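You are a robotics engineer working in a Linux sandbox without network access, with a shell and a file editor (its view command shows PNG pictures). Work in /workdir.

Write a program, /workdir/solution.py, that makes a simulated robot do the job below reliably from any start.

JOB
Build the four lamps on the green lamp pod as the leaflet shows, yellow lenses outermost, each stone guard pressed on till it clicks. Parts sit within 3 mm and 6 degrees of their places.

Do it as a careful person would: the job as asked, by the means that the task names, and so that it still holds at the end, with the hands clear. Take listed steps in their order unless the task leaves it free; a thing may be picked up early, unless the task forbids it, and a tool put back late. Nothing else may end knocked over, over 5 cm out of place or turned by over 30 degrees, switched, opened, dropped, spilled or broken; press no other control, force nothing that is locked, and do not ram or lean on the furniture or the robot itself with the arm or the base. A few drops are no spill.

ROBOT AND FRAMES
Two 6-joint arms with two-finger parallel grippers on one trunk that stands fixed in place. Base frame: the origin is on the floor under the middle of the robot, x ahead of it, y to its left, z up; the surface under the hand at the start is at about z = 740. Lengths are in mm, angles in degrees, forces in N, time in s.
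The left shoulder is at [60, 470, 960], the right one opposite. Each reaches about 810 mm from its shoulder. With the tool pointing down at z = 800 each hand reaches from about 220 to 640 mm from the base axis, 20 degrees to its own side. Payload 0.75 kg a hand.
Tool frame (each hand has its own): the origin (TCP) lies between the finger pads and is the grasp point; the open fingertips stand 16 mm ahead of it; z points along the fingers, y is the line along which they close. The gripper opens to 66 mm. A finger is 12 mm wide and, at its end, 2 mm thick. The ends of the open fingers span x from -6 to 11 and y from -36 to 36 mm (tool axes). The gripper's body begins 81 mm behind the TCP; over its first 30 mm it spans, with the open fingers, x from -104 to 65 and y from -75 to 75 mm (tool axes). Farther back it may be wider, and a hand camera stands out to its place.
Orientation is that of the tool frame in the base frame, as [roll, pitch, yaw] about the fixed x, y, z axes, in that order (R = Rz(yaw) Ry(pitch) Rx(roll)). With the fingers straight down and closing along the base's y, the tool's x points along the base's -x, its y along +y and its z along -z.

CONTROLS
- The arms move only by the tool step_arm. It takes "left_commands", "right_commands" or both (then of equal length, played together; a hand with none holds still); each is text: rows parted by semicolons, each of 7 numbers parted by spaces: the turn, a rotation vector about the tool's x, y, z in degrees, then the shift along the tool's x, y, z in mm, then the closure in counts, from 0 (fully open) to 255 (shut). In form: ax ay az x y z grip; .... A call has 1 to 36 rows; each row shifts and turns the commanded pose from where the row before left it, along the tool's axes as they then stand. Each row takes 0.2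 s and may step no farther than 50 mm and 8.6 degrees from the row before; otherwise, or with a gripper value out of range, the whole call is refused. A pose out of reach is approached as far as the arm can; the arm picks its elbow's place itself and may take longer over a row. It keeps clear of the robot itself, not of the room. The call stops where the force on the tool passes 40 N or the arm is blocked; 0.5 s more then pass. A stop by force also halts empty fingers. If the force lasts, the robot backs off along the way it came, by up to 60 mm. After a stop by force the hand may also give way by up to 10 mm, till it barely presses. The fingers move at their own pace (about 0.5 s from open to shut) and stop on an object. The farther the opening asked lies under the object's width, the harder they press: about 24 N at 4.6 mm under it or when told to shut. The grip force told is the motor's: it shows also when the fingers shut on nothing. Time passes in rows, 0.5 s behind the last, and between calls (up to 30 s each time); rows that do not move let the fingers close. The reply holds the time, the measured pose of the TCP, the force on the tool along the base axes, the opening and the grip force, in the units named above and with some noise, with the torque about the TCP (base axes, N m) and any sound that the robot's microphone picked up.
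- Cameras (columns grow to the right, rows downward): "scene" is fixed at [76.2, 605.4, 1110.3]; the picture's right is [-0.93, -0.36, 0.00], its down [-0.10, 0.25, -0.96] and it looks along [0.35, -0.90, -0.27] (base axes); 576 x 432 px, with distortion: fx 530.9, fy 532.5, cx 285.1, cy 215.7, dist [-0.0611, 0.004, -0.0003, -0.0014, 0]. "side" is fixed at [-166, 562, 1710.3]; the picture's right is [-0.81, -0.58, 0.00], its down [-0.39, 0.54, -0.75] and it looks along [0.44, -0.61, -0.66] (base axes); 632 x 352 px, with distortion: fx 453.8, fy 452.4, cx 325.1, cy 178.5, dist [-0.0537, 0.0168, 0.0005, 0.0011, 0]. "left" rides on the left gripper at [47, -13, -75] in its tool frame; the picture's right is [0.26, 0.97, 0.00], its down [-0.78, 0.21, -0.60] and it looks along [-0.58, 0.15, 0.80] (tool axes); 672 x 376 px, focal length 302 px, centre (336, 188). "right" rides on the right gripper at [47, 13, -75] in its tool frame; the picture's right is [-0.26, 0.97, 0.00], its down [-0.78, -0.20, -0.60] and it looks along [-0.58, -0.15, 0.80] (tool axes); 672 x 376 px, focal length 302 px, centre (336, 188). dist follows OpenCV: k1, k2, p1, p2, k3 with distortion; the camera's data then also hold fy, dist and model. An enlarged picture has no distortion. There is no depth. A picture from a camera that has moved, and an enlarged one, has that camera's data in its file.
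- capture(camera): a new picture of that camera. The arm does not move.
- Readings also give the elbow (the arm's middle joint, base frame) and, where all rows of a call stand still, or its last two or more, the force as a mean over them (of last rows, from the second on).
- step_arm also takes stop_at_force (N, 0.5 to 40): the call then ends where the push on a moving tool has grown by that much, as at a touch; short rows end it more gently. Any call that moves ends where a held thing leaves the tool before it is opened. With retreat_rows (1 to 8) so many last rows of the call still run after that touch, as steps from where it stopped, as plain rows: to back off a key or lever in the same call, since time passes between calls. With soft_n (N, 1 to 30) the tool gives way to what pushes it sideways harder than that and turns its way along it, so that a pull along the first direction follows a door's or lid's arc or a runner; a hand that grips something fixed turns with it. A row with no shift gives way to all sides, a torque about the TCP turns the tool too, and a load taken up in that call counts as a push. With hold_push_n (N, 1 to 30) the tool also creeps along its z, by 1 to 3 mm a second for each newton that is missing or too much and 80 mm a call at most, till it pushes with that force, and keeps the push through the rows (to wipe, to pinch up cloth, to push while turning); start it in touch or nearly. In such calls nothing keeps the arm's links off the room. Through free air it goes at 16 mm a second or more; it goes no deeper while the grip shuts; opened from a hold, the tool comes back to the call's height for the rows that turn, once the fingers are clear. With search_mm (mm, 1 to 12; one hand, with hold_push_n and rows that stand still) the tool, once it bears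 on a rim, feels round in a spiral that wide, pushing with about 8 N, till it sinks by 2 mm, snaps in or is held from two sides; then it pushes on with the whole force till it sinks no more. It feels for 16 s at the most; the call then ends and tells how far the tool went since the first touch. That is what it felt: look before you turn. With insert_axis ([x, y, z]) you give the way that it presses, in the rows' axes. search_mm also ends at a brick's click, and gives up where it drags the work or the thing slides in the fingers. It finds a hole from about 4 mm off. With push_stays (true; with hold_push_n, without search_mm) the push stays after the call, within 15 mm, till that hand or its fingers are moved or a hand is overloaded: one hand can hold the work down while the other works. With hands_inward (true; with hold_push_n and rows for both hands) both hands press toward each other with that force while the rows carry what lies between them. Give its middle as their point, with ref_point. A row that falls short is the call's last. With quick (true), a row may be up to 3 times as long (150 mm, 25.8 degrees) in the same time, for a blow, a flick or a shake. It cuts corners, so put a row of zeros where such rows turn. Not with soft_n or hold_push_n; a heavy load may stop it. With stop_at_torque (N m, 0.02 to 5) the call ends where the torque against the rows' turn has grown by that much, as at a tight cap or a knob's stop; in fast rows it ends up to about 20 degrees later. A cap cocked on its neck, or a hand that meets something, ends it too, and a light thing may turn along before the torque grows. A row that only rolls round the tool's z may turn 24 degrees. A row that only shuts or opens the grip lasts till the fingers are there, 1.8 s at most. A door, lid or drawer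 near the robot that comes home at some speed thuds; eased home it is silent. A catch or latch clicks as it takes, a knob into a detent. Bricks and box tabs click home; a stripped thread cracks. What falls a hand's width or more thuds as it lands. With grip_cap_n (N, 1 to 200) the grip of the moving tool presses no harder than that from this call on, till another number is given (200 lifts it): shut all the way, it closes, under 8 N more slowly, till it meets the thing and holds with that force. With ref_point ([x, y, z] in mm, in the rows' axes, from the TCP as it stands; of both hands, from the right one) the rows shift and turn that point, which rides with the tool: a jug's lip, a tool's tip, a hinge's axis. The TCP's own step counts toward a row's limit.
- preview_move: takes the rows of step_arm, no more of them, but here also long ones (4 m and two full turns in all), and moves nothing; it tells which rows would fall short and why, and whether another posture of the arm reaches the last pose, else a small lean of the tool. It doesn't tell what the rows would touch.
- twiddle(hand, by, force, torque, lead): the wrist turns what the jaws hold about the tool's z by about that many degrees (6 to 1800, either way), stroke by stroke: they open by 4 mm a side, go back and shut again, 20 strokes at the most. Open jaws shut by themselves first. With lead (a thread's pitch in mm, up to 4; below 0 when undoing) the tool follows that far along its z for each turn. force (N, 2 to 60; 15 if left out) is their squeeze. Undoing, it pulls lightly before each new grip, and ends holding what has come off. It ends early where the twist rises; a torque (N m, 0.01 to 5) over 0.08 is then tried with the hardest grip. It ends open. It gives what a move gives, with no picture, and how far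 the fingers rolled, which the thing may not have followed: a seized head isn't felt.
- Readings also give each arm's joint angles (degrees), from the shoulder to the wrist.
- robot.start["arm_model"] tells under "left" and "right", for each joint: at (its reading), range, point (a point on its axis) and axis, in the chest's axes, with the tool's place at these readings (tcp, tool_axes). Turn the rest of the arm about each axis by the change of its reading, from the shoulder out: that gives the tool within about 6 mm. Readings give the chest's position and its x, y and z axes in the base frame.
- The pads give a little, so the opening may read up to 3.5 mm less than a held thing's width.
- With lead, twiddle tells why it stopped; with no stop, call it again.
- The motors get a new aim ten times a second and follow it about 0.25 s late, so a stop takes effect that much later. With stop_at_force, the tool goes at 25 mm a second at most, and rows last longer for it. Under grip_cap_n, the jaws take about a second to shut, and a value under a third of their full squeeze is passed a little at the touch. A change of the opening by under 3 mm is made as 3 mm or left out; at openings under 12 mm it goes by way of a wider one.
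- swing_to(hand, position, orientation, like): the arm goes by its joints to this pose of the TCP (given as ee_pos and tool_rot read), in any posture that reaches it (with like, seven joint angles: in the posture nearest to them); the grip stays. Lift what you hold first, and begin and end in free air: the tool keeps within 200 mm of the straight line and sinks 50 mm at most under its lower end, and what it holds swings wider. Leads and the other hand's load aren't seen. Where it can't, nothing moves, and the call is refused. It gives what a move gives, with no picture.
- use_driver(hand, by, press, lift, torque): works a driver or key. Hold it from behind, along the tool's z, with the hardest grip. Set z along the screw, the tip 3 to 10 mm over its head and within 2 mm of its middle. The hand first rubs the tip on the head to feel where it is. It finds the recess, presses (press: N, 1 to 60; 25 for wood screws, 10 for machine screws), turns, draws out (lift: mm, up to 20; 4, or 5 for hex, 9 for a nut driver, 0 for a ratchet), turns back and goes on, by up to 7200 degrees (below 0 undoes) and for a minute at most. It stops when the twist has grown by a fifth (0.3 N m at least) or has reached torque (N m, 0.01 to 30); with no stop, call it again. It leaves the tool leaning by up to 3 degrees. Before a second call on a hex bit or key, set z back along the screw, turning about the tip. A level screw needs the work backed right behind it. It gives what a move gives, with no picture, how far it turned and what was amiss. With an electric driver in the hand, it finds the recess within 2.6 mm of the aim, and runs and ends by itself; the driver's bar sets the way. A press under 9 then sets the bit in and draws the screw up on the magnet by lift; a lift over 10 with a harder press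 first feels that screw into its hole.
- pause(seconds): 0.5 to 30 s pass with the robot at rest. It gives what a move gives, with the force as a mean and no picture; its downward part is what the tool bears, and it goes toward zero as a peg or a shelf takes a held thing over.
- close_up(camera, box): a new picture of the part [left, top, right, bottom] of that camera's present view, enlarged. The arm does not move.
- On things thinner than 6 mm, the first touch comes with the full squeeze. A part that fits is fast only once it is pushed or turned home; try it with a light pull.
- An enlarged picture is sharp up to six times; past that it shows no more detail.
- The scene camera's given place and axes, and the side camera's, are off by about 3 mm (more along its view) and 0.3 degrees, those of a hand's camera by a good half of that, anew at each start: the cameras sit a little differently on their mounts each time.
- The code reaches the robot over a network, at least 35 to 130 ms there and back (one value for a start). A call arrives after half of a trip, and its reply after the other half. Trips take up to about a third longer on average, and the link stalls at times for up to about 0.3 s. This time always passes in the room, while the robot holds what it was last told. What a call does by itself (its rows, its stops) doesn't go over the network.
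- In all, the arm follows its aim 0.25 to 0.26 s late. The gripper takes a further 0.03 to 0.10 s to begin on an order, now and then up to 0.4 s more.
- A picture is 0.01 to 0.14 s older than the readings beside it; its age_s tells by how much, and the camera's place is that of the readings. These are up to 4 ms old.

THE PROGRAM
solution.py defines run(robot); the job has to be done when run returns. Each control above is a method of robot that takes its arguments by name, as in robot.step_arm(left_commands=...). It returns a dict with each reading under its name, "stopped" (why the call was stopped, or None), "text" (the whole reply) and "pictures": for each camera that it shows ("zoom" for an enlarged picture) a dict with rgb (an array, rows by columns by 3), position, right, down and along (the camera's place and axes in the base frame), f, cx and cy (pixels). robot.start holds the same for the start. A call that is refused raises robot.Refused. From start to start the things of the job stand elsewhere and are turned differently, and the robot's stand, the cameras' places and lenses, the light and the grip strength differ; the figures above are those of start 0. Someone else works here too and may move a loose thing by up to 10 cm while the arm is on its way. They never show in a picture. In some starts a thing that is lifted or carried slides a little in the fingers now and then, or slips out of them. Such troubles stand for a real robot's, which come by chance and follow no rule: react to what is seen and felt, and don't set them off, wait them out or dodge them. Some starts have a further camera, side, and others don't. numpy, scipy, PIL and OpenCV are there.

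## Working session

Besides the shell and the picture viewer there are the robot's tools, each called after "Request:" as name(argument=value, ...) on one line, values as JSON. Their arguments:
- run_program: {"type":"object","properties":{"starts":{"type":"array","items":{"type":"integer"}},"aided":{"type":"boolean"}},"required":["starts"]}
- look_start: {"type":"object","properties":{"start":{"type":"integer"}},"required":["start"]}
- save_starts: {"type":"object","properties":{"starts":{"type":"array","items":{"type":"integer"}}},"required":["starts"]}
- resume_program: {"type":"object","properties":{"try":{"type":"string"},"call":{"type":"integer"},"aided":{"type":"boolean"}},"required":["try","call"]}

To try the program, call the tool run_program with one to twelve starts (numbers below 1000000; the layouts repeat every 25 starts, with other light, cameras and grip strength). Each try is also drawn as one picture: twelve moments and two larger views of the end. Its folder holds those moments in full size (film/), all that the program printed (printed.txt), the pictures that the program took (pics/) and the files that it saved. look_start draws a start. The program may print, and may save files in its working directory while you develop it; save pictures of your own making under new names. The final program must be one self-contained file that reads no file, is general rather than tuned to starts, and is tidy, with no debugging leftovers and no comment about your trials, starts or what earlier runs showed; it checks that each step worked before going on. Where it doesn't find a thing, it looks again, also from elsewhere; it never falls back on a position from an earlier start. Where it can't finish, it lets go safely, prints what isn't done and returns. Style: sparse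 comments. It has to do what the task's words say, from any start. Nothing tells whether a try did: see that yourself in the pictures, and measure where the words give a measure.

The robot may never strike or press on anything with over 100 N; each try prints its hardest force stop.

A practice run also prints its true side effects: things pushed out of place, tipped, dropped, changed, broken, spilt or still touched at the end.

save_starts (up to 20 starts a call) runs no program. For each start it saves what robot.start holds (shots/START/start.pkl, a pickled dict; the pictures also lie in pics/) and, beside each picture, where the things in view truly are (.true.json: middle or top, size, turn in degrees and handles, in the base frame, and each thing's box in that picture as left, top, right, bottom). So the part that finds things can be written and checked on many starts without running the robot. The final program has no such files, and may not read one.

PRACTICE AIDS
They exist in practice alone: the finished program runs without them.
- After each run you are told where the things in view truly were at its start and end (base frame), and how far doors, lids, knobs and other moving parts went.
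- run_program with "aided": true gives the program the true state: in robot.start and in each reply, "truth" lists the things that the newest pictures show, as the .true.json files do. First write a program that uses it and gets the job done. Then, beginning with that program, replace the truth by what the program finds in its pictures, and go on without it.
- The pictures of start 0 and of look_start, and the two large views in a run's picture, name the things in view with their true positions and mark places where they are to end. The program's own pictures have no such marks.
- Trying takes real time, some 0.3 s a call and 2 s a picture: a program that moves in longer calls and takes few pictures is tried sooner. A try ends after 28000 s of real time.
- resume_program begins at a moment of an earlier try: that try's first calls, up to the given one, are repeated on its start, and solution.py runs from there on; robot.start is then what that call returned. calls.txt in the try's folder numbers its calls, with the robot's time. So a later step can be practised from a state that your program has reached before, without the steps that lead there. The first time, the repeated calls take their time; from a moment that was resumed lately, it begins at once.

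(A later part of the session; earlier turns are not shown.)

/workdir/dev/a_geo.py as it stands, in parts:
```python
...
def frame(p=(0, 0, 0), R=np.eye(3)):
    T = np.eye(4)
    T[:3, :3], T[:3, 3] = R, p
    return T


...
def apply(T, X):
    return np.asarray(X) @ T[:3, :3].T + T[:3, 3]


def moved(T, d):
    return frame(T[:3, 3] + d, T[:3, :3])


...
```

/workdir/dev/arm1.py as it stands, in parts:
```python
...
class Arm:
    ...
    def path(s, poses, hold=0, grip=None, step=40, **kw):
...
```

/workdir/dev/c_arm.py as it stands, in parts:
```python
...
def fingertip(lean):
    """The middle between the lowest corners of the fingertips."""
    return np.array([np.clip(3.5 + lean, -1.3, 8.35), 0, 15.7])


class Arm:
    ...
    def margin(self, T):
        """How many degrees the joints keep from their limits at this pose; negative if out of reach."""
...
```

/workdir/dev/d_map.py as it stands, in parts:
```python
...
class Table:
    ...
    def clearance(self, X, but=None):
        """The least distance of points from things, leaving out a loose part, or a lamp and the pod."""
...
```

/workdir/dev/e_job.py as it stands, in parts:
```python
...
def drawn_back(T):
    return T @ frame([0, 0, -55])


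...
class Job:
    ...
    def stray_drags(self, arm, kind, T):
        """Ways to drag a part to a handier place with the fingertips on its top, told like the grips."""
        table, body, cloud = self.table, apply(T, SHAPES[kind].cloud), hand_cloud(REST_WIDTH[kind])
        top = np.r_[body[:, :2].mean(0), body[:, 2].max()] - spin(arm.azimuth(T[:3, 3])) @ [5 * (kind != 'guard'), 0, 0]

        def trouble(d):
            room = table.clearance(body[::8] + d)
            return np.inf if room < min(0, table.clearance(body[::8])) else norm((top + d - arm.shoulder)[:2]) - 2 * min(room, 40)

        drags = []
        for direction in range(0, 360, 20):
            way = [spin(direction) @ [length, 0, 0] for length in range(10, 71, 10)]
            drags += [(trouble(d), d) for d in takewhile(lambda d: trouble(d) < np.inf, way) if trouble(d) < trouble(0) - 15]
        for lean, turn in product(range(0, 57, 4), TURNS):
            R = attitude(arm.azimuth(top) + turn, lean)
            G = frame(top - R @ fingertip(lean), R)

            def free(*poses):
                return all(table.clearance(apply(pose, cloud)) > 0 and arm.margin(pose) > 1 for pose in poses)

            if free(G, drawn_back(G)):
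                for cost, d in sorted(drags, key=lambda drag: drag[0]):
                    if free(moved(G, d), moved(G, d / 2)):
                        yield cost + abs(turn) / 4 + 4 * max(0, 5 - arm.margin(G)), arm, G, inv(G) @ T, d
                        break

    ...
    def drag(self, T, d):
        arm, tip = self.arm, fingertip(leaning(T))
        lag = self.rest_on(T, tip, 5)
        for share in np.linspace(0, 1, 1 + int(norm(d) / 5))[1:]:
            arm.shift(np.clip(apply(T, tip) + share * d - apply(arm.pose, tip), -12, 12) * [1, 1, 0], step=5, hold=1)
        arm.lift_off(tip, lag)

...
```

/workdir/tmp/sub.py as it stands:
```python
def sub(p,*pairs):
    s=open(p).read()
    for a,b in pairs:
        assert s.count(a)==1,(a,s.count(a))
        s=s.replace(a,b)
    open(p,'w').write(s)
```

```bash
cd /workdir && cat dev/c_arm.py; cat build.sh; cat tmp/mc2.py
```

```text
# How far an elbow may stand out to the side from its shoulder.
ELBOW_ROOM = 90


class Upset(Exception):
    """A step did not go as meant and has to be tried anew."""


def block(*spans):
    return np.stack(np.meshgrid(*[np.linspace(*span) for span in spans]), -1).reshape(-1, 3)


def hand_cloud(width):
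    """Points on the fingers, the rail, the camera, the bracket and the wrist."""
    fingers = [finger_cloud(width, side, length)[3:] for side in (-1, 1) for length in range(0, 67, 5)]
    return np.vstack(fingers + [block((-35, 35, 4), (-75, 75, 9), (-111, -81, 2)), block((38, 65, 3), (-30, 30, 4), (-95, -68, 2)),
                                block((-104, -50, 3), (-28, 28, 3), (-150, -98, 2)), block((-35, 35, 2), (-35, 35, 2), (-235, -140, 4))])


def fingertip(lean):
    """The middle between the lowest corners of the fingertips."""
    return np.array([np.clip(3.5 + lean, -1.3, 8.35), 0, 15.7])


class Arm:
    """Moves one arm in a frame that is calibrated on what its camera sees."""

    STIFFNESS = np.array([43, 245, 227, 78, 37, 10.4])
    FRICTION = np.array([.3, .65, .4, .15, .15, .3])
    SAG = np.array([0, -.9, -.55, 0, 0, 0])
    MIDDLE = np.array([0, 30, 75, 0, 65, 0.])
    # Joint offsets, joint gains, shift of the whole arm, shift and turn of the hand.
    SIGMA = np.r_[[3.] * 6, [.01] * 6, 1, 1, 4, 1, 1, 1, .2, .2, .2]

    def __init__(self, robot, side):
        self.robot, self.side = robot, side
        self.sign = 1 if side == 'right' else -1
        self.chain = Chain(robot.start['arm_model'][side], np.array(robot.start['chest position']))
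        self.shoulder = self.chain.points[1]
        self.clicks = 0
        self.read(robot.start)
        self.sense, self.grip = np.zeros(6), 0
        self.start_over()
        self.stated_mount = inv(self.reading) @ self.camera_of(robot.start['pictures'][side])
        self.mount = frame([47.1, 12.5 * self.sign, -75.5], euler([-36.6, 0, 90 + 14.85 * self.sign]))
        self.model, self.sights, self.wood = np.zeros(21), [], None
        self.kind = self.held = None
        self.home = frame([280, -450 * self.sign, 940], attitude(0, 0))

    @staticmethod
    def camera_of(picture):
        R = Rotation.from_matrix(np.array([picture['right'], picture['down'], picture['along']]).T).as_matrix()
        return frame(picture['position'], R)

    def ask(self, control, **arguments):
        try:
            reply = getattr(self.robot, control)(**arguments)
        except self.robot.Refused as refusal:
            self.lose_step('%s was refused: %s' % (control, refusal))
        self.clicks += 'snap' in str(reply.get('heard'))
        return reply

    def start_over(self):
        self.sag, self.aim, self.in_step = self.SAG.copy(), self.q + self.SAG, False
        self.commanded = self.chain.fk(self.aim)

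    def lose_step(self, why):
        self.start_over()
        raise Upset(why)

    def read(self, reply):
        key = self.side + '_'
        self.reading, self.angles = frame(reply[key + 'ee_pos'], euler(reply[key + 'tool_rot'])), reply[key + 'joint angles']
        self.q = self.chain.ik(self.reading, np.array(self.angles)[JOINTS])
        self.width = reply[key + 'width']

    def true_pose(self, q, model=None):
        m = self.model if model is None else model
        return moved(self.chain.fk(q + m[:6] + m[6:12] * (q - self.MIDDLE)), m[12:15]) @ twist(m[15:21])

    @property
    def pose(self):
        return self.true_pose(self.q)

    def azimuth(self, p):
        x, y, _ = p - self.shoulder - self.model[12:15]
        return np.degrees(np.arctan2(y, x))

    def joints_for(self, T):
        m, az = self.model, self.azimuth(T[:3, 3])
        turn = (az - heading(T) + 180) % 360 - 180
        q = self.chain.ik(moved(T @ inv(twist(m[15:])), -m[12:15]), [self.sign * az, 25, 85, 0, 70, self.sign * turn])
        return (q - m[:6] + m[6:12] * self.MIDDLE) / (1 + m[6:12])

    def margin(self, T):
        """How many degrees the joints keep from their limits at this pose; negative if out of reach."""
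        q = self.joints_for(T)
        if norm(untwist(inv(T) @ self.true_pose(q))) > .5:
            return -99
        bend = q[4] * np.cos(np.radians(q[3]))
        outward = self.sign * (self.shoulder - self.chain.links(q)[2][2])[1]
        return min(*(q - self.chain.range[:, 0]), *(self.chain.range[:, 1] - q),
                   105 - self.sign * q[0], q[1] + 31, q[2] - 8, bend - 12, (ELBOW_ROOM - outward) / 3)

    def at_height(self, q, z):
        """The joints q with the arm swung up or down till the tool is at height z."""
        swing = np.array([0, 1, 0, 0, -1, 0])
        for _ in range(2):
            now = self.true_pose(q)[2, 3]
            q = q + swing * (z - now) / (self.true_pose(q + swing)[2, 3] - now)
        return q

    def send(self, aims, hold=0, step=40):
        """Give the motors these joint angles, one after the other."""
        rows = []
        for aim in aims:
            aim = np.clip(aim, self.chain.range[:, 0] + .3, self.chain.range[:, 1] - .3)
            d = untwist(inv(self.commanded) @ self.chain.fk(aim))
            n = int(max(1, np.ceil(norm(d[:3]) / step), np.ceil(norm(d[3:]) / 7)))
            for q in np.linspace(self.aim, aim, n + 1)[1:]:
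                # The robot rounds its rows, so what rounding leaves over is carried on.
                d = untwist(inv(self.commanded) @ self.chain.fk(q))
                rows.append(np.r_[d[3:].round(2), d[:3].round(1)])
                self.commanded = self.commanded @ twist(np.roll(rows[-1], 3))
            self.aim = aim
        rows += [np.zeros(6)] * hold
        for i in range(0, len(rows), 36):
            text = ';'.join(' '.join('%.2f' % v for v in row) + ' %d' % self.grip for row in rows[i:i + 36])
            reply = self.ask('step_arm', **{self.side + '_commands': text})
            self.read(reply)
            if reply['stopped'] or any('out of reach' in key for key in reply):
                self.lose_step('the %s arm stopped: %s' % (self.side, reply['stopped'] or 'out of reach'))

    def get_in_step(self):
        """Set the robot's commanded pose, from which the rows count, to a known one."""
        T = self.commanded
        angles = Rotation.from_matrix(T[:3, :3]).as_euler('xyz', degrees=True)
        self.read(self.ask('swing_to', hand=self.side, position=T[:3, 3].tolist(), orientation=angles.tolist(), like=list(self.angles)))
        self.in_step = True

    def follow(self, path, hold=0):
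        """Go through joint poses, allowing for sag and for the friction that each joint meets on its way."""
        aims = []
        for q, before in zip(path, [self.q, *path]):
            self.sense = np.clip(self.sense + (q - before) / .1, -1, 1)
            aims.append(q + self.sag + self.FRICTION * self.sense)
        self.send(aims, hold)

    def shift(self, d, **options):
        self.send([self.chain.ik(moved(self.chain.fk(self.aim), d), self.aim)], **options)

    def set_grip(self, width):
        self.grip = int(np.clip(round(255 * (1 - width / 66)), 0, 255))

    def open_to(self, width):
        self.set_grip(width)
        self.send([], hold=5)

    def rise(self, height):
        self.follow([self.chain.ik(moved(self.reading, h * UP), self.q) for h in (1, 2.5, 5, 9, 15, 25, height) if h <= height])

    def run_up(self, T):
        """The way by which a glide comes to T, per unit."""
        return spin(self.azimuth(T[:3, 3])) @ [-8, -8, 8]

    def glide(self, T):
        """Come to a pose slowly and with every joint moving its usual way, and learn the sag from what is left."""
        back = self.run_up(T)
        path = [moved(self.pose, 10 * UP)] if norm(self.pose[:3, 3] - T[:3, 3]) < 10 else []
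        path += [moved(T, k * back) for k in (1.5, 1, .6, .35, .2, .1, .05, 0)]
        self.follow([self.joints_for(pose) for pose in path], hold=2)
        unusual = self.aim - self.q - self.FRICTION * self.sense - self.SAG
        self.sag += .7 * (self.SAG + unusual / max(1, abs(unusual).max() / 2.5) - self.sag)

    def settle(self, T, point=(0, 0, 0), tolerance=1.5):
        """Bring a point of the tool to where it lies at pose T."""
        for _ in range(4):
            self.glide(T)
            error = apply(T, point) - apply(self.pose, point)
            if norm(error[:2]) < tolerance and abs(error[2]) < 2 * tolerance:
                return
        if norm(error * [1, 1, .6]) > 5:
            self.lose_step('the hand did not reach its place')

    def lag(self):
        """How far the joints now trail their aims, as long as the tool is free."""
        usual = self.sag + self.FRICTION * self.sense
        return np.clip(self.aim - self.q, usual - self.FRICTION, usual + self.FRICTION)

    def bear(self, poses, point, push, lag, **options):
        """Aim so that the soft joints, held at each pose in turn, push a point of the tool straight down."""
        aims = []
        for q in map(self.joints_for, poses):
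            tool, axes, points = self.chain.links(q)
            torque = np.cross(axes, (apply(tool, point) - points) / 1000) @ (-push * UP)
            aims.append(q + lag + np.degrees(torque / self.STIFFNESS))
        self.send(aims, **options)

    def lift_off(self, point, lag):
        self.bear([self.pose], point, 0, lag, step=12, hold=1)
        self.rise(30)

    def look(self, at=None, zoom=1.):
        """A picture, or an enlarged one round a point."""
        if at is None:
            reply, name = self.ask('capture', camera=self.side), self.side
        else:
            cam = apply(inv(self.pose @ self.mount), at)
            full, half = np.array([672, 376]), np.array([336, 188]) / max(zoom, 1)
            centre = np.clip(cam[:2] / cam[2] * 301.5 + full / 2, half, full - half)
            box = [int(round(v)) for v in np.r_[centre - half, centre + half]]
            reply, name = self.ask('close_up', camera=self.side, box=box), 'zoom'
        picture = reply['pictures'][name]
        self.reading = self.camera_of(picture) @ inv(self.stated_mount)
        self.q = self.chain.ik(self.reading, self.q)
        view = View(picture, self.pose @ self.mount, self.q)
        for side in (-1, 1):
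            view.hide(apply(inv(self.mount), finger_cloud(self.width, side)), 3)
        return view

    def viewpoint(self, target, distance, azimuth, lean, above):
        """The tool's pose that shows the target so many degrees above the picture's middle."""
        R = attitude(azimuth, lean)
        ray = np.array([0, -np.sin(np.radians(above)), np.cos(np.radians(above))]) * distance
        return frame(target - R @ apply(self.mount, ray), R)

    def shows(self, T, X):
        """Which points of the table the camera has well in view at this pose, with the fingers open."""
        cam = apply(inv(T @ self.mount), X)
        u, v = (cam[:, :2] / np.maximum(cam[:, 2:], 1) * 302 + [336, 188]).T
        free = (u > 20) & (u < 652) & (v > 20) & (v < 356)
        for side in (-1, 1):
            finger = apply(inv(self.mount), finger_cloud(66, side))
            hull = cv2.convexHull((finger[:, :2] / np.maximum(finger[:, 2:], 1) * 302 + [336, 188]).astype(np.float32))
            free[free] = [cv2.pointPolygonTest(hull, point, True) < -20 for point in zip(u[free], v[free])]
        height = apply(T, self.mount[:3, 3])[2] - TABLE
        return free & (norm(cam, axis=1) < min(1.55 * height, 600))

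    def measure_mount(self):
        """Find from the open fingers how the camera sits on the hand."""
        view, model, prior = self.look(), finger_outline(self.width), inv(self.mount)
        view.hidden[:] = 0
        fit = view.fit(model, prior, [2, 2, 2, .12, .12, .12], view.search(model, prior, grid((5, .5), (5, .5), (6, 1.5))))
        if fit.cover > .6:
            self.mount = inv(fit.local)
        return fit.cover > .6

    def calibrate(self, view, fit, pod, free):
        """Fit the joints' errors, and the pod's place if free, to all sightings of it. Returns the pod's pose."""
        cov = fit.cov * .25 + np.diag([.3, .3, .3, .15, .15, .15]) ** 2
        self.sights.append((view.q, fit.local, np.linalg.cholesky(np.linalg.inv(cov)).T))
        # The frame is the first arm's, turned a little about its shoulder, which shifts the second arm along x.
        sigma = self.SIGMA.copy()
        sigma[12] = 1 if free else 25

        def place(x):
            return pod @ twist([x[21], x[22], 0, 0, 0, x[23]])

        def errors(x):
            out = [x[:21] / sigma, x[21:] / ([50, 50, 10] if free else [.5, .5, .2])]
            for q, local, root in self.sights:
                out.append(root @ untwist(inv(self.true_pose(q, x[:21]) @ self.mount @ local) @ place(x)))
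            return np.concatenate(out)

        x = least_squares(errors, np.r_[self.model, 0, 0, 0], x_scale=np.r_[sigma, 3, 3, 1], loss='soft_l1', f_scale=2, max_nfev=25).x
        self.model = x[:21]
        return place(x) if free else pod
#!/bin/sh
cd /workdir
cat dev/a_geo.py dev/b_vis.py dev/c_arm.py dev/d_map.py dev/e_job.py > solution.py
[ "$1" = final ] || cat dev/dbg.py $2 >> solution.py
python -c "import ast;ast.parse(open('/workdir/solution.py').read())" && wc -l solution.py
exec(open('/workdir/tmp/mc.py').read().split("if __name__")[0])
R=[r for r in pickle.load(open('/workdir/tmp/mc.pkl','rb')) if r[4]=='NONE']+[(6,'yellow',np.array([622,0,740.])),(6,'guard',np.array([630,-5,740.])),(6,'reflector',np.array([630,-5,740.])),(6,'yellow',np.array([640,-20,740.]))]
def f(r):
    s,kind,q=r[:3]; J,ps=setup(s); others=[(k,x) for k,x in ps if STAGE[k]>STAGE[kind]]
    part=stage(J,kind,q,others); J.table.parts.remove(part); t0=time.time()
    W=[w for a in (J.right,J.left) for w in J.stray_drags(a,kind,frame(q))]; dt=time.time()-t0
    if not W: return '%d %s %s none'%(s,kind,q[:2])
    c,arm,G,h,d=min(W,key=lambda w:w[0]); part=stage(J,kind,q+d,others)
    return '%d %s %s %s lean %.0f turn %.0f d %s (radial %s) margin %.1f -> %s  t%.0f'%(s,kind,q[:2],arm.side,leaning(G),heading(G)-arm.azimuth(q),d[:2],(d@spin(arm.azimuth(q)))[:2],arm.margin(G),quick(J,part),dt)
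if __name__=='__main__':
    from multiprocessing import Pool
    with Pool(2) as p:
        for x in p.imap(f,R): print(x,flush=True)
```

```bash
cd /workdir && sed -n 425,455p dev/e_job.py; cat dev/dbg.py; cat dev/inject.py; cat tmp/sub.py
```

```text
        _, arm, goal, held, drag = min(ways, key=lambda way: way[0], default=(0, self.left, None, None, None))
        if arm not in self.calibrated:
            self.use(arm)
            return self.rescue(kind, T)
        if not ways:
            raise Upset('the stray %s is out of reach' % NAMES[kind])
        self.use(arm)
        arm.set_grip(diameter(kind) + 12 if drag is None else REST_WIDTH[kind])
        self.travel(drawn_back(goal))
        view = arm.look(goal[:3, 3], 1.6)
        fit = view.match(SHAPES[kind], inv(view.pose) @ goal @ held, grid((12, .8), (12, .8), (9, 1.5)), [5, 5, 5, 2, 2, .01])
        if fit.cover < CLEAR[kind] - .1:
            raise Upset('the stray %s does not show' % NAMES[kind])
        goal = moved(goal, apply(fit.world, SHAPES[kind].middle) - apply(goal @ held, SHAPES[kind].middle))
        if drag is not None:
            self.last_seen[kind] = fit.p + drag
            return self.drag(goal, drag)
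        self.grasp(kind, goal, goal @ held)
        arm.rise(30)
        self.put_aside()

    def rest_on(self, T, tip, push):
        """Set the fingertips down at pose T with a push. Returns how far the joints trailed their aims before the touch."""
        arm = self.arm
        self.travel(moved(T, 1.5 * arm.run_up(T) + 20 * UP))
        arm.settle(moved(T, 6 * UP), tip)
        lag = arm.lag()
        arm.bear([T], tip, push, lag, step=5, hold=2)
        return lag

    def drag(self, T, d):


import pickle, time, traceback
np.set_printoptions(precision=1, suppress=True, linewidth=220)
LOG = []; TXT = []; N = [0]; CUR = {}
def say(*a):
    TXT.append(' '.join(('%.2f' % x if isinstance(x, float) else str(x)) for x in a))
def draw(view, *fits, s=2):
    im = cv2.resize(view.raw[:, :, ::-1], None, fx=s, fy=s, interpolation=cv2.INTER_CUBIC)
    cs, _ = cv2.findContours(cv2.resize(view.hidden, None, fx=s, fy=s), cv2.RETR_LIST, cv2.CHAIN_APPROX_NONE); cv2.drawContours(im, cs, -1, (255, 120, 0), 1)
    for f in fits:
        if f is None: continue
        for p in f.edges[0]: cv2.circle(im, (int(p[0] * s + 1), int(p[1] * s + 1)), 2, (0, 0, 255), -1)
        for p in f.edges[1]: cv2.circle(im, (int(p[0] * s + 1), int(p[1] * s + 1)), 2, (0, 255, 0), -1)
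    return im
def callers():
    return [f.name for f in traceback.extract_stack() if f.name in Job.__dict__]
def wrap(cls, name, before=None, after=None):
    if name not in cls.__dict__: return
    f = cls.__dict__[name]
    def g(self, *a, **k):
        if before: before(self, *a, **k)
        r = f(self, *a, **k)
        if after: after(r, self, *a, **k)
        return r
    setattr(cls, name, g)
def on_look(v, A, *a, **k):
    tag = callers()[-1]; v.n = len(LOG)
    LOG.append(dict(tag=tag, pic=dict(rgb=cv2.imencode('.png', v.raw)[1], f=v.f, cx=v.centre[0] + .5, cy=v.centre[1] + .5), pose=v.pose, mount=A.mount, width=A.width, q=v.q, wood=A.wood, kind=A.kind, held=A.held, side=A.side, fits=[], call=N[0]))
def on_fit(f, v, model, *a, **k):
    c = callers()
    if not hasattr(v, 'n') or not c: return
    name = [k for k, s in SHAPES.items() if s is model]
    LOG[v.n]['fits'].append(dict(edges=f.edges, world=f.world, cover=f.cover, seen=f.seen, name=name, by=c[-1]))
    if c[-1] not in ('survey', 'see_held', 'hunt'): say('   #%d' % v.n, c[-1], *name, f.p, 'tilt %.1f' % tilt(f.world), 'cov', float(f.cover), float(f.seen))
def on_send(r, A, *a, **k):
    c = callers(); J = CUR.get('job')
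    if c and c[-1] in ('place', 'lower', 'press', 'rest_on', 'drag') and 'centre' in CUR:
        Z = spin(A.azimuth(CUR['centre']))
        p = apply(A.pose, A.held[:3, 3] if A.kind else fingertip(leaning(A.pose)))
        say('      ', c[-1], (p - CUR['centre']) @ Z, A.force @ Z, A.width, A.clicks)
def on_aim(r, J, *a): CUR['centre'] = r
class Spy:
    def __init__(self, robot): self.robot, self.start, self.Refused = robot, robot.start, robot.Refused
    def __getattr__(self, name):
        def call(**k):
            N[0] += 1; r = getattr(self.robot, name)(**k)
            x = {k: v for k, v in r.items() if not (k.startswith(('left_', 'right_', 'chest', 'right joints', 'left joints')) or k in ('text', 'truth', 'pictures', 'time', 'stops so far', 'taken') or 'times; it has' in k) and v is not None}
            if x: say('   !! call', N[0], callers()[-1:], str(x)[:400])
            return r
        return call
def level_lean(held): return np.degrees(np.arctan2(-held[0, 2], -held[2, 2]))
def trace():
    wrap(Arm, 'look', after=on_look); wrap(View, 'fit', after=on_fit); wrap(Arm, 'send', after=on_send); wrap(Job, 'aim_at', after=on_aim)
    wrap(Arm, 'read', lambda A, r: setattr(A, 'force', np.array(r[A.side + '_force'])))
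    wrap(Job, 'put_on_next', lambda J: (CUR.pop('centre', 0), say('PUT', *J.todo()[0][::-1], 'call', N[0], 'pod', untwist(J.table.pod)[[0, 1, 5]], 't %.0f' % (time.time() - CUR['t0']))))
    wrap(Job, 'pick', lambda J, part, az, lean: say('  pick', J.arm.side, part.kind, part.p, 'turn %.0f' % (az - J.arm.azimuth(part.p)), 'lean', lean))
    wrap(Job, 'grasp', lambda J, kind, G, T: say('   grasp at', G[:3, 3], 'turn %.0f lean %.0f' % (heading(G) - J.arm.azimuth(G[:3, 3]), leaning(G))), lambda r, J, kind, G, T: say('   grasped', J.arm.width, untwist(inv(T) @ G @ J.arm.held), 'level %.0f' % level_lean(J.arm.held)))
    wrap(Job, 'hunt', lambda J, kind, near: say('  HUNT', kind, near, '#%d' % len(LOG), 'call', N[0]), lambda r, J, *a: say('  hunted', None if r is None else (r[:3, 3], 'tilt %.0f' % tilt(r))))
    wrap(Job, 'rescue', lambda J, kind, T: say('  RESCUE', kind, 'call', N[0]))
    wrap(Table, 'strangeness', lambda t, s, kind, X: LOG[s.view.n].update(hunt=(kind, X.astype(np.float32), t.pod.copy(), list(t.tops), [(p.kind, p.p) for p in t.parts])))
    plain = globals()['find_pose']
    def spy_pose(views, shape, p, floor):
        keep = []; plain_max = max
        def spy_max(*a, **k):
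            r = plain_max(*a, **k)
            if isinstance(r, tuple) and len(r) == 3: keep.append(r)
            return r
        globals()['max'] = spy_max
        try: ok = plain(views, shape, p, floor)
        finally: del globals()['max']
        merit, cover, T = keep[-1]; t = [x for x in CUR.get('truth') or [] if SHAPES[x[0]] is shape]
        for v in views: LOG[v.n].update(examined=p, fits=[]); v.fit(shape, inv(v.pose) @ T, [2, 2, 2, 2, 2, .01])
        say('   examined #%d' % views[0].n, len(views), p, '->', 'OK' if ok is not None else 'no', apply(T, shape.middle), 'tilt %.0f' % tilt(T), 'cover', float(cover), 'merit', float(merit), 'true', *(min(t, key=lambda x: norm(x[1] - p))[1:] if t else ''))
        return ok
    globals()['find_pose'] = spy_pose
    wrap(Job, 'see_held', lambda J, *a: CUR.update(h=J.arm.held), lambda r, J, *a: (say('   held moved', untwist(inv(CUR['h']) @ J.arm.held), '#%d' % r.n, np.array([f['cover'] for f in LOG[r.n]['fits']]) * 100 // 1), LOG[r.n].update(fits=[f for f in LOG[r.n]['fits'] if np.allclose(f['world'], J.arm.pose @ J.arm.held)])))
    wrap(Job, 'set_down', lambda J, T: say('  set_down', T[:3, 3], 'turn %.0f lean %.0f' % (heading(T) - J.arm.azimuth(T[:3, 3]), leaning(T)), 'tilt %.0f' % tilt(T @ J.arm.held)))
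    wrap(Job, 'place', lambda J, k, c, az: say('  place turn %.0f' % (az - J.arm.azimuth(J.table.socket(k))), c, 'pod', J.table.pod[:2, 3]))
    wrap(Job, 'survey', after=lambda r, J, *a: (say(' survey', *['%s(%d,%d)' % (p.kind[0], *p.p[:2]) for p in J.table.parts]), CUR.update(table=dict(J.table.__dict__, room=None, parts=[(p.kind, p.p) for p in J.table.parts]))))
    wrap(Job, 'calibrate', after=lambda r, J: say(' calibrated', J.arm.side, J.arm.model[:6], J.arm.model[12:15], len(J.arm.sights), untwist(J.table.pod)))
    wrap(Job, 'travel', after=lambda r, J, goal: CUR.setdefault('miss', []).append((J.arm.pose - goal)[:3, 3] @ spin(J.arm.azimuth(goal[:3, 3]))))
    wrap(Arm, 'settle', lambda A, *a, **k: CUR.update(n=N[0]), lambda r, A, *a, **k: CUR.setdefault('glides', []).append(N[0] - CUR['n']))
    wrap(Job, 'see_bars', after=lambda r, J, k: say('   BARS', k, r[0], 'none' if r[1] is None else '%.1f' % r[1], 'lean %.0f' % leaning(J.arm.pose), 'podyaw %.1f' % heading(J.table.pod), J.arm.clicks))
    wrap(Job, 'drag', lambda J, T, d: (CUR.update(centre=apply(T, fingertip(leaning(T)))), say('  DRAG', J.arm.side, T[:3, 3], 'turn %.0f lean %.0f' % (heading(T) - J.arm.azimuth(T[:3, 3]), leaning(T)), d @ spin(J.arm.azimuth(T[:3, 3])), 'call', N[0])))
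    wrap(Job, 'press', lambda J, top, *a: CUR.update(centre=top))
    def on_glide(r, A, T):
        CUR.setdefault('gl', []).append('%s %s sag %s' % (A.side, (A.pose - T)[:3, 3] @ spin(A.azimuth(T[:3, 3])), np.array(A.sag[:3]) * 100 // 1) + ' q %s F %s' % (A.q[:3], A.force))
    wrap(Arm, 'glide', after=on_glide)
    plain_settle = Arm.settle
    def settle(A, *a, **k):
        CUR['gl'] = []
        try: plain_settle(A, *a, **k)
        finally:
            if len(CUR['gl']) > 2: [say('      glide', g) for g in CUR['gl']]
    Arm.settle = settle
    wrap(Upset, '__init__'); Upset.__init__ = lambda e, text: (Exception.__init__(e, text), say('UPSET', text, 'call', N[0]))[0]
plain_run = run
def run(robot):
    trace(); CUR['t0'] = time.time()
    try: plain_run(Spy(robot))
    finally:
        if 'miss' in CUR: say('travel miss', np.mean(CUR['miss'], 0), np.std(CUR['miss'], 0), np.abs(CUR['miss']).max(0), 'glides', np.array(CUR.get('glides', [])))
        say('END call', N[0], 't %.0f' % (time.time() - CUR['t0']))
        open('log.txt', 'w').write('\n'.join(TXT) + '\n'); pickle.dump(LOG + [dict(tag='table', table=CUR.get('table'))], open('log.pkl', 'wb'))


# ---- drop injection (practice only)
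import random
DROP = dict(rows=None, p=.5, left=99, span=(3, 42), kinds=None)
def true_parts(reply):
    t = reply.get('truth') or []
    t = t['things'] if isinstance(t, dict) else t
    names = {'reflector': 'reflector', 'yellow lamp lens': 'yellow', 'white lamp lens': 'white', 'stone guard': 'guard'}
    return [(names[x['name']], np.array(x['centre']), x['tilt']) for x in t if x['name'] in names]
plain_getattr = Spy.__getattr__
def spy_getattr(self, name):
    call = plain_getattr(self, name)
    def shot(**k):
        r = call(**k); CUR['truth'] = true_parts(r); return r
    if name in ('capture', 'close_up'): return shot
    if name != 'step_arm': return call
    def step(**k):
        (key, text), = k.items(); rows = text.split(';'); A = CUR['job'].arm
        if DROP['rows'] is None or not A.kind or A.grip < 255: return call(**k)
        if 'lower' in callers(): DROP['rows'] = None; return call(**k)
        i = DROP['rows']
        if i >= len(rows): DROP['rows'] -= len(rows); return call(**k)
        DROP['rows'] = None; DROP['left'] -= 1
        g = int(255 * (1 - (diameter(A.kind) + 7) / 66))
        rows = rows[:i] + [r.rsplit(' ', 1)[0] + ' %d' % g for r in rows[i:i + 2]]
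        call(**{key: ';'.join(rows)})
        r = dict(call(**{key: '0 0 0 0 0 0 255'})); r['stopped'] = 'injected drop in ' + '/'.join(callers()[-2:])
        return r
    return step
Spy.__getattr__ = spy_getattr
def arm_drop(r, J, *a):
    DROP['rows'] = random.randint(*DROP['span']) if DROP['left'] > 0 and random.random() < DROP['p'] and (not DROP['kinds'] or J.arm.kind in DROP['kinds']) else None
plain_trace = trace
def trace():
    plain_trace()
    wrap(Job, '__init__', lambda J, robot: (CUR.update(job=J), random.seed(str(robot.start['left_ee_pos']))))
    wrap(Job, 'grasp', after=arm_drop)
    wrap(Arm, 'look', after=lambda v, *a, **k: LOG[v.n].update(truth=CUR.get('truth')))
def sub(p,*pairs):
    s=open(p).read()
    for a,b in pairs:
        assert s.count(a)==1,(a,s.count(a))
        s=s.replace(a,b)
    open(p,'w').write(s)
```

```bash
cd /workdir && python - <<'E'
import sys; sys.path.insert(0,'tmp')
from sub import sub
sub('dev/e_job.py',
("""            def free(*poses):
                return all(table.clearance(apply(pose, cloud)) > 0 and arm.margin(pose) > 1 for pose in poses)

            if free(G, drawn_back(G)):
                for cost, d in sorted(drags, key=lambda drag: drag[0]):
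                    if free(moved(G, d), moved(G, d / 2)):
""","""            if free(G) and free(drawn_back(G), 7):
                for cost, d in sorted(drags, key=lambda drag: drag[0]):
                    if free(moved(G, d)) and free(moved(G, d / 2)):
"""),
("""            G = frame(top - R @ fingertip(lean), R)

            if free(G)""","""            G = frame(top - R @ fingertip(lean), R)
            if free(G)"""),
("""        drags = []
        for direction""","""        def free(pose, slack=0):
            return table.clearance(apply(pose, cloud)) > 0 and arm.margin(pose) + slack > 1

        drags = []
        for direction"""))
E
./build.sh && OMP_NUM_THREADS=1 timeout 550 python tmp/mc2.py
```

```text
1728 solution.py
7 yellow [654.6 100.2] none
7 yellow [668.8  64.4] none
7 yellow [681.1  97.2] none
11 reflector [636.5  49.7] left lean 48 turn 30 d [-70.   0.] (radial [-56.6 -41.3]) margin 1.4 -> rescue  t2
11 reflector [638.  102.9] left lean 28 turn 0 d [-53.6 -45. ] (radial [-21.1 -66.7]) margin 4.5 -> rescue  t2
12 yellow [671.2 -17.1] none
12 yellow [648.3  94.9] none
12 yellow [594.5  97.2] none
19 reflector [533.4 103.6] left lean 4 turn -45 d [-65.8 -23.9] (radial [-37.4 -59.2]) margin 5.7 -> direct  t1
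22 yellow [636.  61.] left lean 48 turn 30 d [-65.8 -23.9] (radial [-39.8 -57.6]) margin 3.4 -> rescue  t2
22 yellow [607.2  61.2] left lean 28 turn 0 d [-65.8 -23.9] (radial [-38.4 -58.5]) margin 4.9 -> direct  t3
22 yellow [602.2  70. ] left lean 28 turn -0 d [-65.8 -23.9] (radial [-38.7 -58.3]) margin 7.9 -> rescue  t2
6 yellow [622.   0.] left lean 44 turn 0 d [-30.6  25.7] (radial [-40.    0.1]) margin 1.2 -> rescue  t3
6 guard [630.  -5.] none
6 reflector [630.  -5.] none
6 yellow [640. -20.] none
```

Request:
run_program(starts=[1081])

```text
start 1081: the program ran to its end; ended at 772 s after 421 calls; force stops 0; side effects: none; picture: runs/044_start1081/film.png
truly, at the start (base frame, mm): reflector middle [491.0, 31.0, 746.0], turned 36.0 degrees; yellow lamp lens middle [564.0, -13.0, 746.0], turned 163.0 degrees; reflector middle [460.0, -135.0, 746.0], turned -94.0 degrees; white lamp lens middle [423.0, 53.0, 746.0], turned 94.0 degrees; reflector middle [324.0, -239.0, 746.0], turned -87.0 degrees; white lamp lens middle [376.0, -156.0, 746.0], turned 26.0 degrees; reflector middle [351.0, -3.0, 746.0], turned -17.0 degrees; yellow lamp lens middle [441.0, -67.0, 746.0], turned -31.0 degrees; stone guard middle [421.0, -424.0, 750.0], turned 137.0 degrees; stone guard middle [308.0, -123.0, 750.0], turned 38.0 degrees; stone guard middle [432.0, -284.0, 750.0], turned -97.0 degrees; stone guard middle [554.0, -343.0, 750.0], turned -134.0 degrees; lamp pod middle [565.0, -160.0, 755.0], turned -90.0 degrees; red terminal middle [467.0, 145.0, 767.0], turned -90.0 degrees; green cell middle [455.0, 227.0, 759.0], turned -90.0 degrees; black terminal middle [513.0, 145.0, 767.0], turned -90.0 degrees
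truly, at the end (base frame, mm): reflector middle [579.0, -227.0, 766.0], turned 10.0 degrees; yellow lamp lens middle [579.0, -227.0, 772.0], turned 136.0 degrees; reflector middle [576.0, -118.0, 766.0], turned -101.0 degrees; white lamp lens middle [577.0, -172.0, 772.0], turned 66.0 degrees; reflector middle [577.0, -172.0, 766.0], turned -100.0 degrees; white lamp lens middle [576.0, -118.0, 772.0], turned 18.0 degrees; reflector middle [574.0, -64.0, 766.0], turned -37.0 degrees; yellow lamp lens middle [573.0, -64.0, 772.0], turned -42.0 degrees; stone guard middle [576.0, -119.0, 771.0], turned 152.0 degrees; stone guard middle [579.0, -227.0, 771.0], turned 30.0 degrees; stone guard middle [577.0, -173.0, 771.0], turned -88.0 degrees; stone guard middle [574.0, -65.0, 771.0], turned -88.0 degrees; cell strap middle [375.0, 340.0, 749.0], turned -90.0 degrees; green cell middle [455.0, 453.0, 759.0], turned -90.0 degrees; green cell middle [455.0, 407.0, 759.0], turned -90.0 degrees; cell link middle [457.0, 535.0, 766.0], turned -90.0 degrees
All four lamps are built, and each stone guard has clicked.
```

```bash
cd /workdir && grep -n -i "DRAG\|RESCUE\|UPSET\|HUNT\|calibrated\|survey\|rest_on" runs/044_start1081/log.txt | cut -c1-220 | head -60
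```

```text
37: calibrated right [-0.  -0.2  0.6  4.4 -1.2 -1.8] [0.  0.  3.1] 7 [ 557.1 -144.8  760.     0.     0.     1.6]
38: survey g(419,-411) r(339,8) r(477,41) w(408,64) y(552,2) g(552,-329) r(450,-123) y(431,-54) g(427,-273) w(369,-145) r(321,-232) g(299,-114)
214:UPSET there is no place to look from call 213
215: calibrated left [-1.3  0.5 -0.9  0.   0.3 -1.9] [-22.6   0.3   3.3] 6 [ 563.  -137.3  760.     0.     0.     1.4]
272:       rest_on [ 0.2 -0.1  5.3] [-15.7  -1.6   0.9] 33.90 0
273:       rest_on [0.8 1.2 0.3] [1.5 0.1 7.5] 33.90 0
312:       rest_on [-1.5  0.8  4.3] [-15.6   0.    1.4] 33.90 1
313:       rest_on [0.2 0.2 5.1] [-16.8  -0.9   2. ] 33.90 1
314:       rest_on [-0.7 -0.8  0.4] [-11.4  -0.6   7.2] 33.90 1
355:       rest_on [-0.3  0.5  6.2] [-16.2  -0.4   2.3] 33.80 2
356:       rest_on [1.2 0.5 0.6] [-12.6  -1.1   7.4] 33.80 2
394:       rest_on [-0.6  1.   4. ] [-15.4  -0.4   1.7] 33.90 3
395:       rest_on [0.1 1.3 1. ] [-14.4  -0.3   7.8] 33.90 3
```

```bash
cd /workdir && python tmp/sum.py 044 | grep -v "no place to look" | cut -c1-250; sed -n 195,235p runs/044_start1081/log.txt | cut -c1-200
```

```text
== 044_start1081 12 puts, last PUT guard 0 snaps 4 pod moved [8, 12, 0] END call 421 t 778 relays 1 left
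   #49 see_pod [ 569.2 -147.5  749.1] tilt 2.3 cov 0.26 1.00
   #49 see_pod [ 565.5 -134.8  754.5] tilt 0.6 cov 0.21 1.00
   #49 see_pod [ 562.3 -191.9  761. ] tilt 0.5 cov 0.42 1.00
   #49 see_pod [559.8 -84.3 761.3] tilt 0.1 cov 0.54 1.00
   #50 see_pod [ 564.3 -137.   761.7] tilt 0.3 cov 0.85 1.00
   #50 see_pod [ 568.7 -146.5  758.6] tilt 6.7 cov 0.31 1.00
   #50 see_pod [ 571.3 -140.2  750.1] tilt 3.3 cov 0.25 1.00
   #50 see_pod [ 565.6 -190.4  761.6] tilt 0.7 cov 0.43 1.00
   #50 see_pod [563.  -83.2 761.7] tilt 0.1 cov 0.67 0.81
   #51 see_pod [ 564.3 -137.2  759. ] tilt 0.5 cov 0.81 0.93
   #51 see_pod [ 563.3 -180.5  760.9] tilt 0.5 cov 0.24 0.96
   #51 see_pod [ 565.7 -136.1  756.6] tilt 3.7 cov 0.26 0.92
   #51 see_pod [ 565.9 -191.3  758.6] tilt 0.2 cov 0.41 0.96
   #51 see_pod [562.9 -83.3 759.3] tilt 0.5 cov 0.72 0.64
   #52 see_pod [ 563.4 -137.   759.6] tilt 0.1 cov 0.82 0.99
   #52 see_pod [ 562.5 -184.3  761.5] tilt 1.7 cov 0.21 0.94
   #52 see_pod [ 565.8 -135.7  757.5] tilt 2.3 cov 0.24 0.99
   #52 see_pod [ 565.2 -190.9  759.3] tilt 0.5 cov 0.41 0.93
   #52 see_pod [561.6 -83.1 759.9] tilt 0.2 cov 0.56 0.90
UPSET there is no place to look from call 213
 calibrated left [-1.3  0.5 -0.9  0.   0.3 -1.9] [-22.6   0.3   3.3] 6 [ 563.  -137.3  760.     0.     0.     1.4]
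  pick left yellow [552.5   2.4 738.8] turn 0 lean 36
   #53 pick yellow [554.4   1.7 740.2] tilt 0.4 cov 0.91 1.00
   grasp at [551.2   4.7 759.3] turn -0 lean 36
   grasped 33.90 [-0.4  0.  -0.7  0.   0.   0.2] level 36
  set_down [457.3 -41.4 759.8] turn -0 lean 36 tilt 0
   #54 aim_at reflector [ 565.3 -218.6  759.7] tilt 0.3 cov 0.63 1.00
  pick right yellow [460.  -44.8 740. ] turn 0 lean 8
   #55 pick yellow [457.7 -45.1 739.2] tilt 0.1 cov 0.98 1.00
   grasp at [458.6 -44.1 757.4] turn -0 lean 8
   grasped 34.10 [-1.  -0.   0.3  0.2 -0.  -0.1] level 8
  place turn -0 [ 565.3 -218.6  759.7] pod [ 563.3 -137.7]
       place [-9.5 -2.7 26.4] [-8.7 -0.2  1.5] 34.10 0
   held moved [-0.1  0.  -0.2 -0.   0.2 -0. ] #56 [40. 50. 38. 91. 92. 92. 82. 27. 14.]
   #56 place [ 562.9 -138.   759.7] tilt 0.2 cov 0.98 0.17
       place [-7.8 -0.7 19.6] [-9.2 -0.7  2.5] 34.10 0
       place [-4.7 -0.4 15.7] [-9.4 -1.7  2.8] 34.10 0
       place [ 1.3  0.4 12.2] [-11.1  -0.2   2.3] 34.10 0
       lower [1.6 0.3 9. ] [-10.4  -1.1   3.6] 34.10 0
       lower [2.2 0.3 8.3] [-8.9 -0.   7. ] 34.10 0
       lower [2.3 0.3 8.2] [-9.  -0.1  7. ] 34.10 0
```

```bash
cd /workdir && grep -n "PUT\|pick \|UPSET\|HUNT\|hunted\|RESCUE\|calibrated\|survey" runs/043_start1081/log.txt | cut -c1-200 | sed -n 1,50p; ls runs/043_start1081; tail -5 runs/043_start1081/printed.txt
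```

```text
37: calibrated right [-0.  -0.1  0.6  4.4 -1.2 -1.8] 7 [ 557.1 -144.8  760.     0.     0.     1.6]
38: survey g(419,-411) r(339,8) r(476,41) w(408,64) y(552,2) g(552,-328) r(450,-122) y(432,-54) g(427,-273) w(369,-145) r(317,-230) g(299,-114)
39:PUT reflector 3 call 31 pod [ 557.1 -144.8    1.6] t 41
41:  pick right reflector [339.8   8.4 739.3] turn 0 lean 20
42:   #16 pick reflector [340.    6.7 738.6] tilt 0.7 cov 0.83 1.00
57:PUT reflector 2 call 54 pod [ 557.4 -145.3    1.6] t 73
59:  pick right reflector [ 450.7 -122.7  741.2] turn 0 lean 12
60:   #20 pick reflector [ 452.  -123.3  739.2] tilt 0.6 cov 0.89 1.00
75:PUT reflector 1 call 76 pod [ 557.5 -144.8    1.6] t 101
77:  pick right reflector [ 317.8 -230.2  740. ] turn 0 lean 4
78:   #24 pick reflector [ 318.3 -230.1  740.7] tilt 0.7 cov 0.84 1.00
95:PUT reflector 0 call 101 pod [ 556.7 -145.7    1.6] t 135
97:  pick right reflector [476.8  41.6 740.9] turn 0 lean 28
98:   #28 pick reflector [478.5  44.4 737.5] tilt 0.4 cov 0.82 1.00
114:PUT yellow 3 call 125 pod [ 557.4 -144.1    1.6] t 175
121:  pick right yellow [432.2 -54.3 738.3] turn 0 lean 8
122:   #33 pick yellow [431.3 -55.8 739.4] tilt 0.2 cov 0.99 1.00
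137:PUT white 2 call 149 pod [ 560.5 -142.9    3.1] t 213
139:  pick right white [ 369.4 -145.1  738.3] turn 0 lean 4
140:   #37 pick white [ 368.6 -146.1  740.8] tilt 0.1 cov 0.99 1.00
158:PUT white 1 call 173 pod [ 561.1 -141.3    3.1] t 251
160:  pick right white [408.9  64.5 738.3] turn 0 lean 20
161:   #41 pick white [409.6  64.  738. ] tilt 0.2 cov 0.94 1.00
176:PUT yellow 0 call 196 pod [ 560.6 -140.3    3.1] t 290
213:UPSET there is no place to look from call 213
214: calibrated left [-0.6 -0.3  0.8  0.  -0.3 -1.9] 6 [ 561.9 -139.7  760.     0.     0.     1.1]
215:  pick left yellow [552.7   2.4 738.9] turn 0 lean 36
216:   #53 pick yellow [552.6 -15.9 745.2] tilt 0.0 cov 0.01 0.82
217:UPSET the yellow lens is not where it was call 215
223:  HUNT yellow [552.7   2.4 738.9] #55 call 220
224:UPSET there is no place to look from call 224
225:UPSET there is no place to look from call 228
227:  hunted (array([622.1,  -0.4, 737.9]), 'tilt 0')
228:PUT yellow 0 call 228 pod [ 562.  -140.2    1.1] t 358
229:  RESCUE yellow call 228
230:UPSET the stray yellow lens is out of reach call 228
236:  HUNT yellow [622.1  -0.4 740. ] #60 call 230
237:UPSET there is no place to look from call 234
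238:UPSET there is no place to look from call 238
240:  hunted (array([621.7,  -0.8, 737.8]), 'tilt 0')
241:PUT yellow 0 call 238 pod [ 561.8 -140.     1.1] t 407
242:  RESCUE yellow call 238
243:UPSET the stray yellow lens is out of reach call 238
249:  HUNT yellow [621.7  -0.8 740. ] #65 call 240
250:UPSET there is no place to look from call 244
251:UPSET there is no place to look from call 248
253:  hunted (array([621.6,  -0.8, 738. ]), 'tilt 0')
254:PUT yellow 0 call 248 pod [ 561.7 -140.     1.1] t 454
255:  RESCUE yellow call 248
256:UPSET the stray yellow lens is out of reach call 248
calls.txt
film
film.png
log.pkl
log.txt
pics
printed.txt
solution.py
Upset: the stray yellow lens is out of reach
Upset: the stray yellow lens is out of reach
Upset: the stray yellow lens is out of reach
Upset: the stray yellow lens is out of reach
Not done: the yellow lens on lamp 1 from the right; the stone guard on lamp 4 from the right; the stone guard on lamp 3 from the right; the stone guard on lamp 2 from the right; the stone guard on lamp 1 from the right.
```

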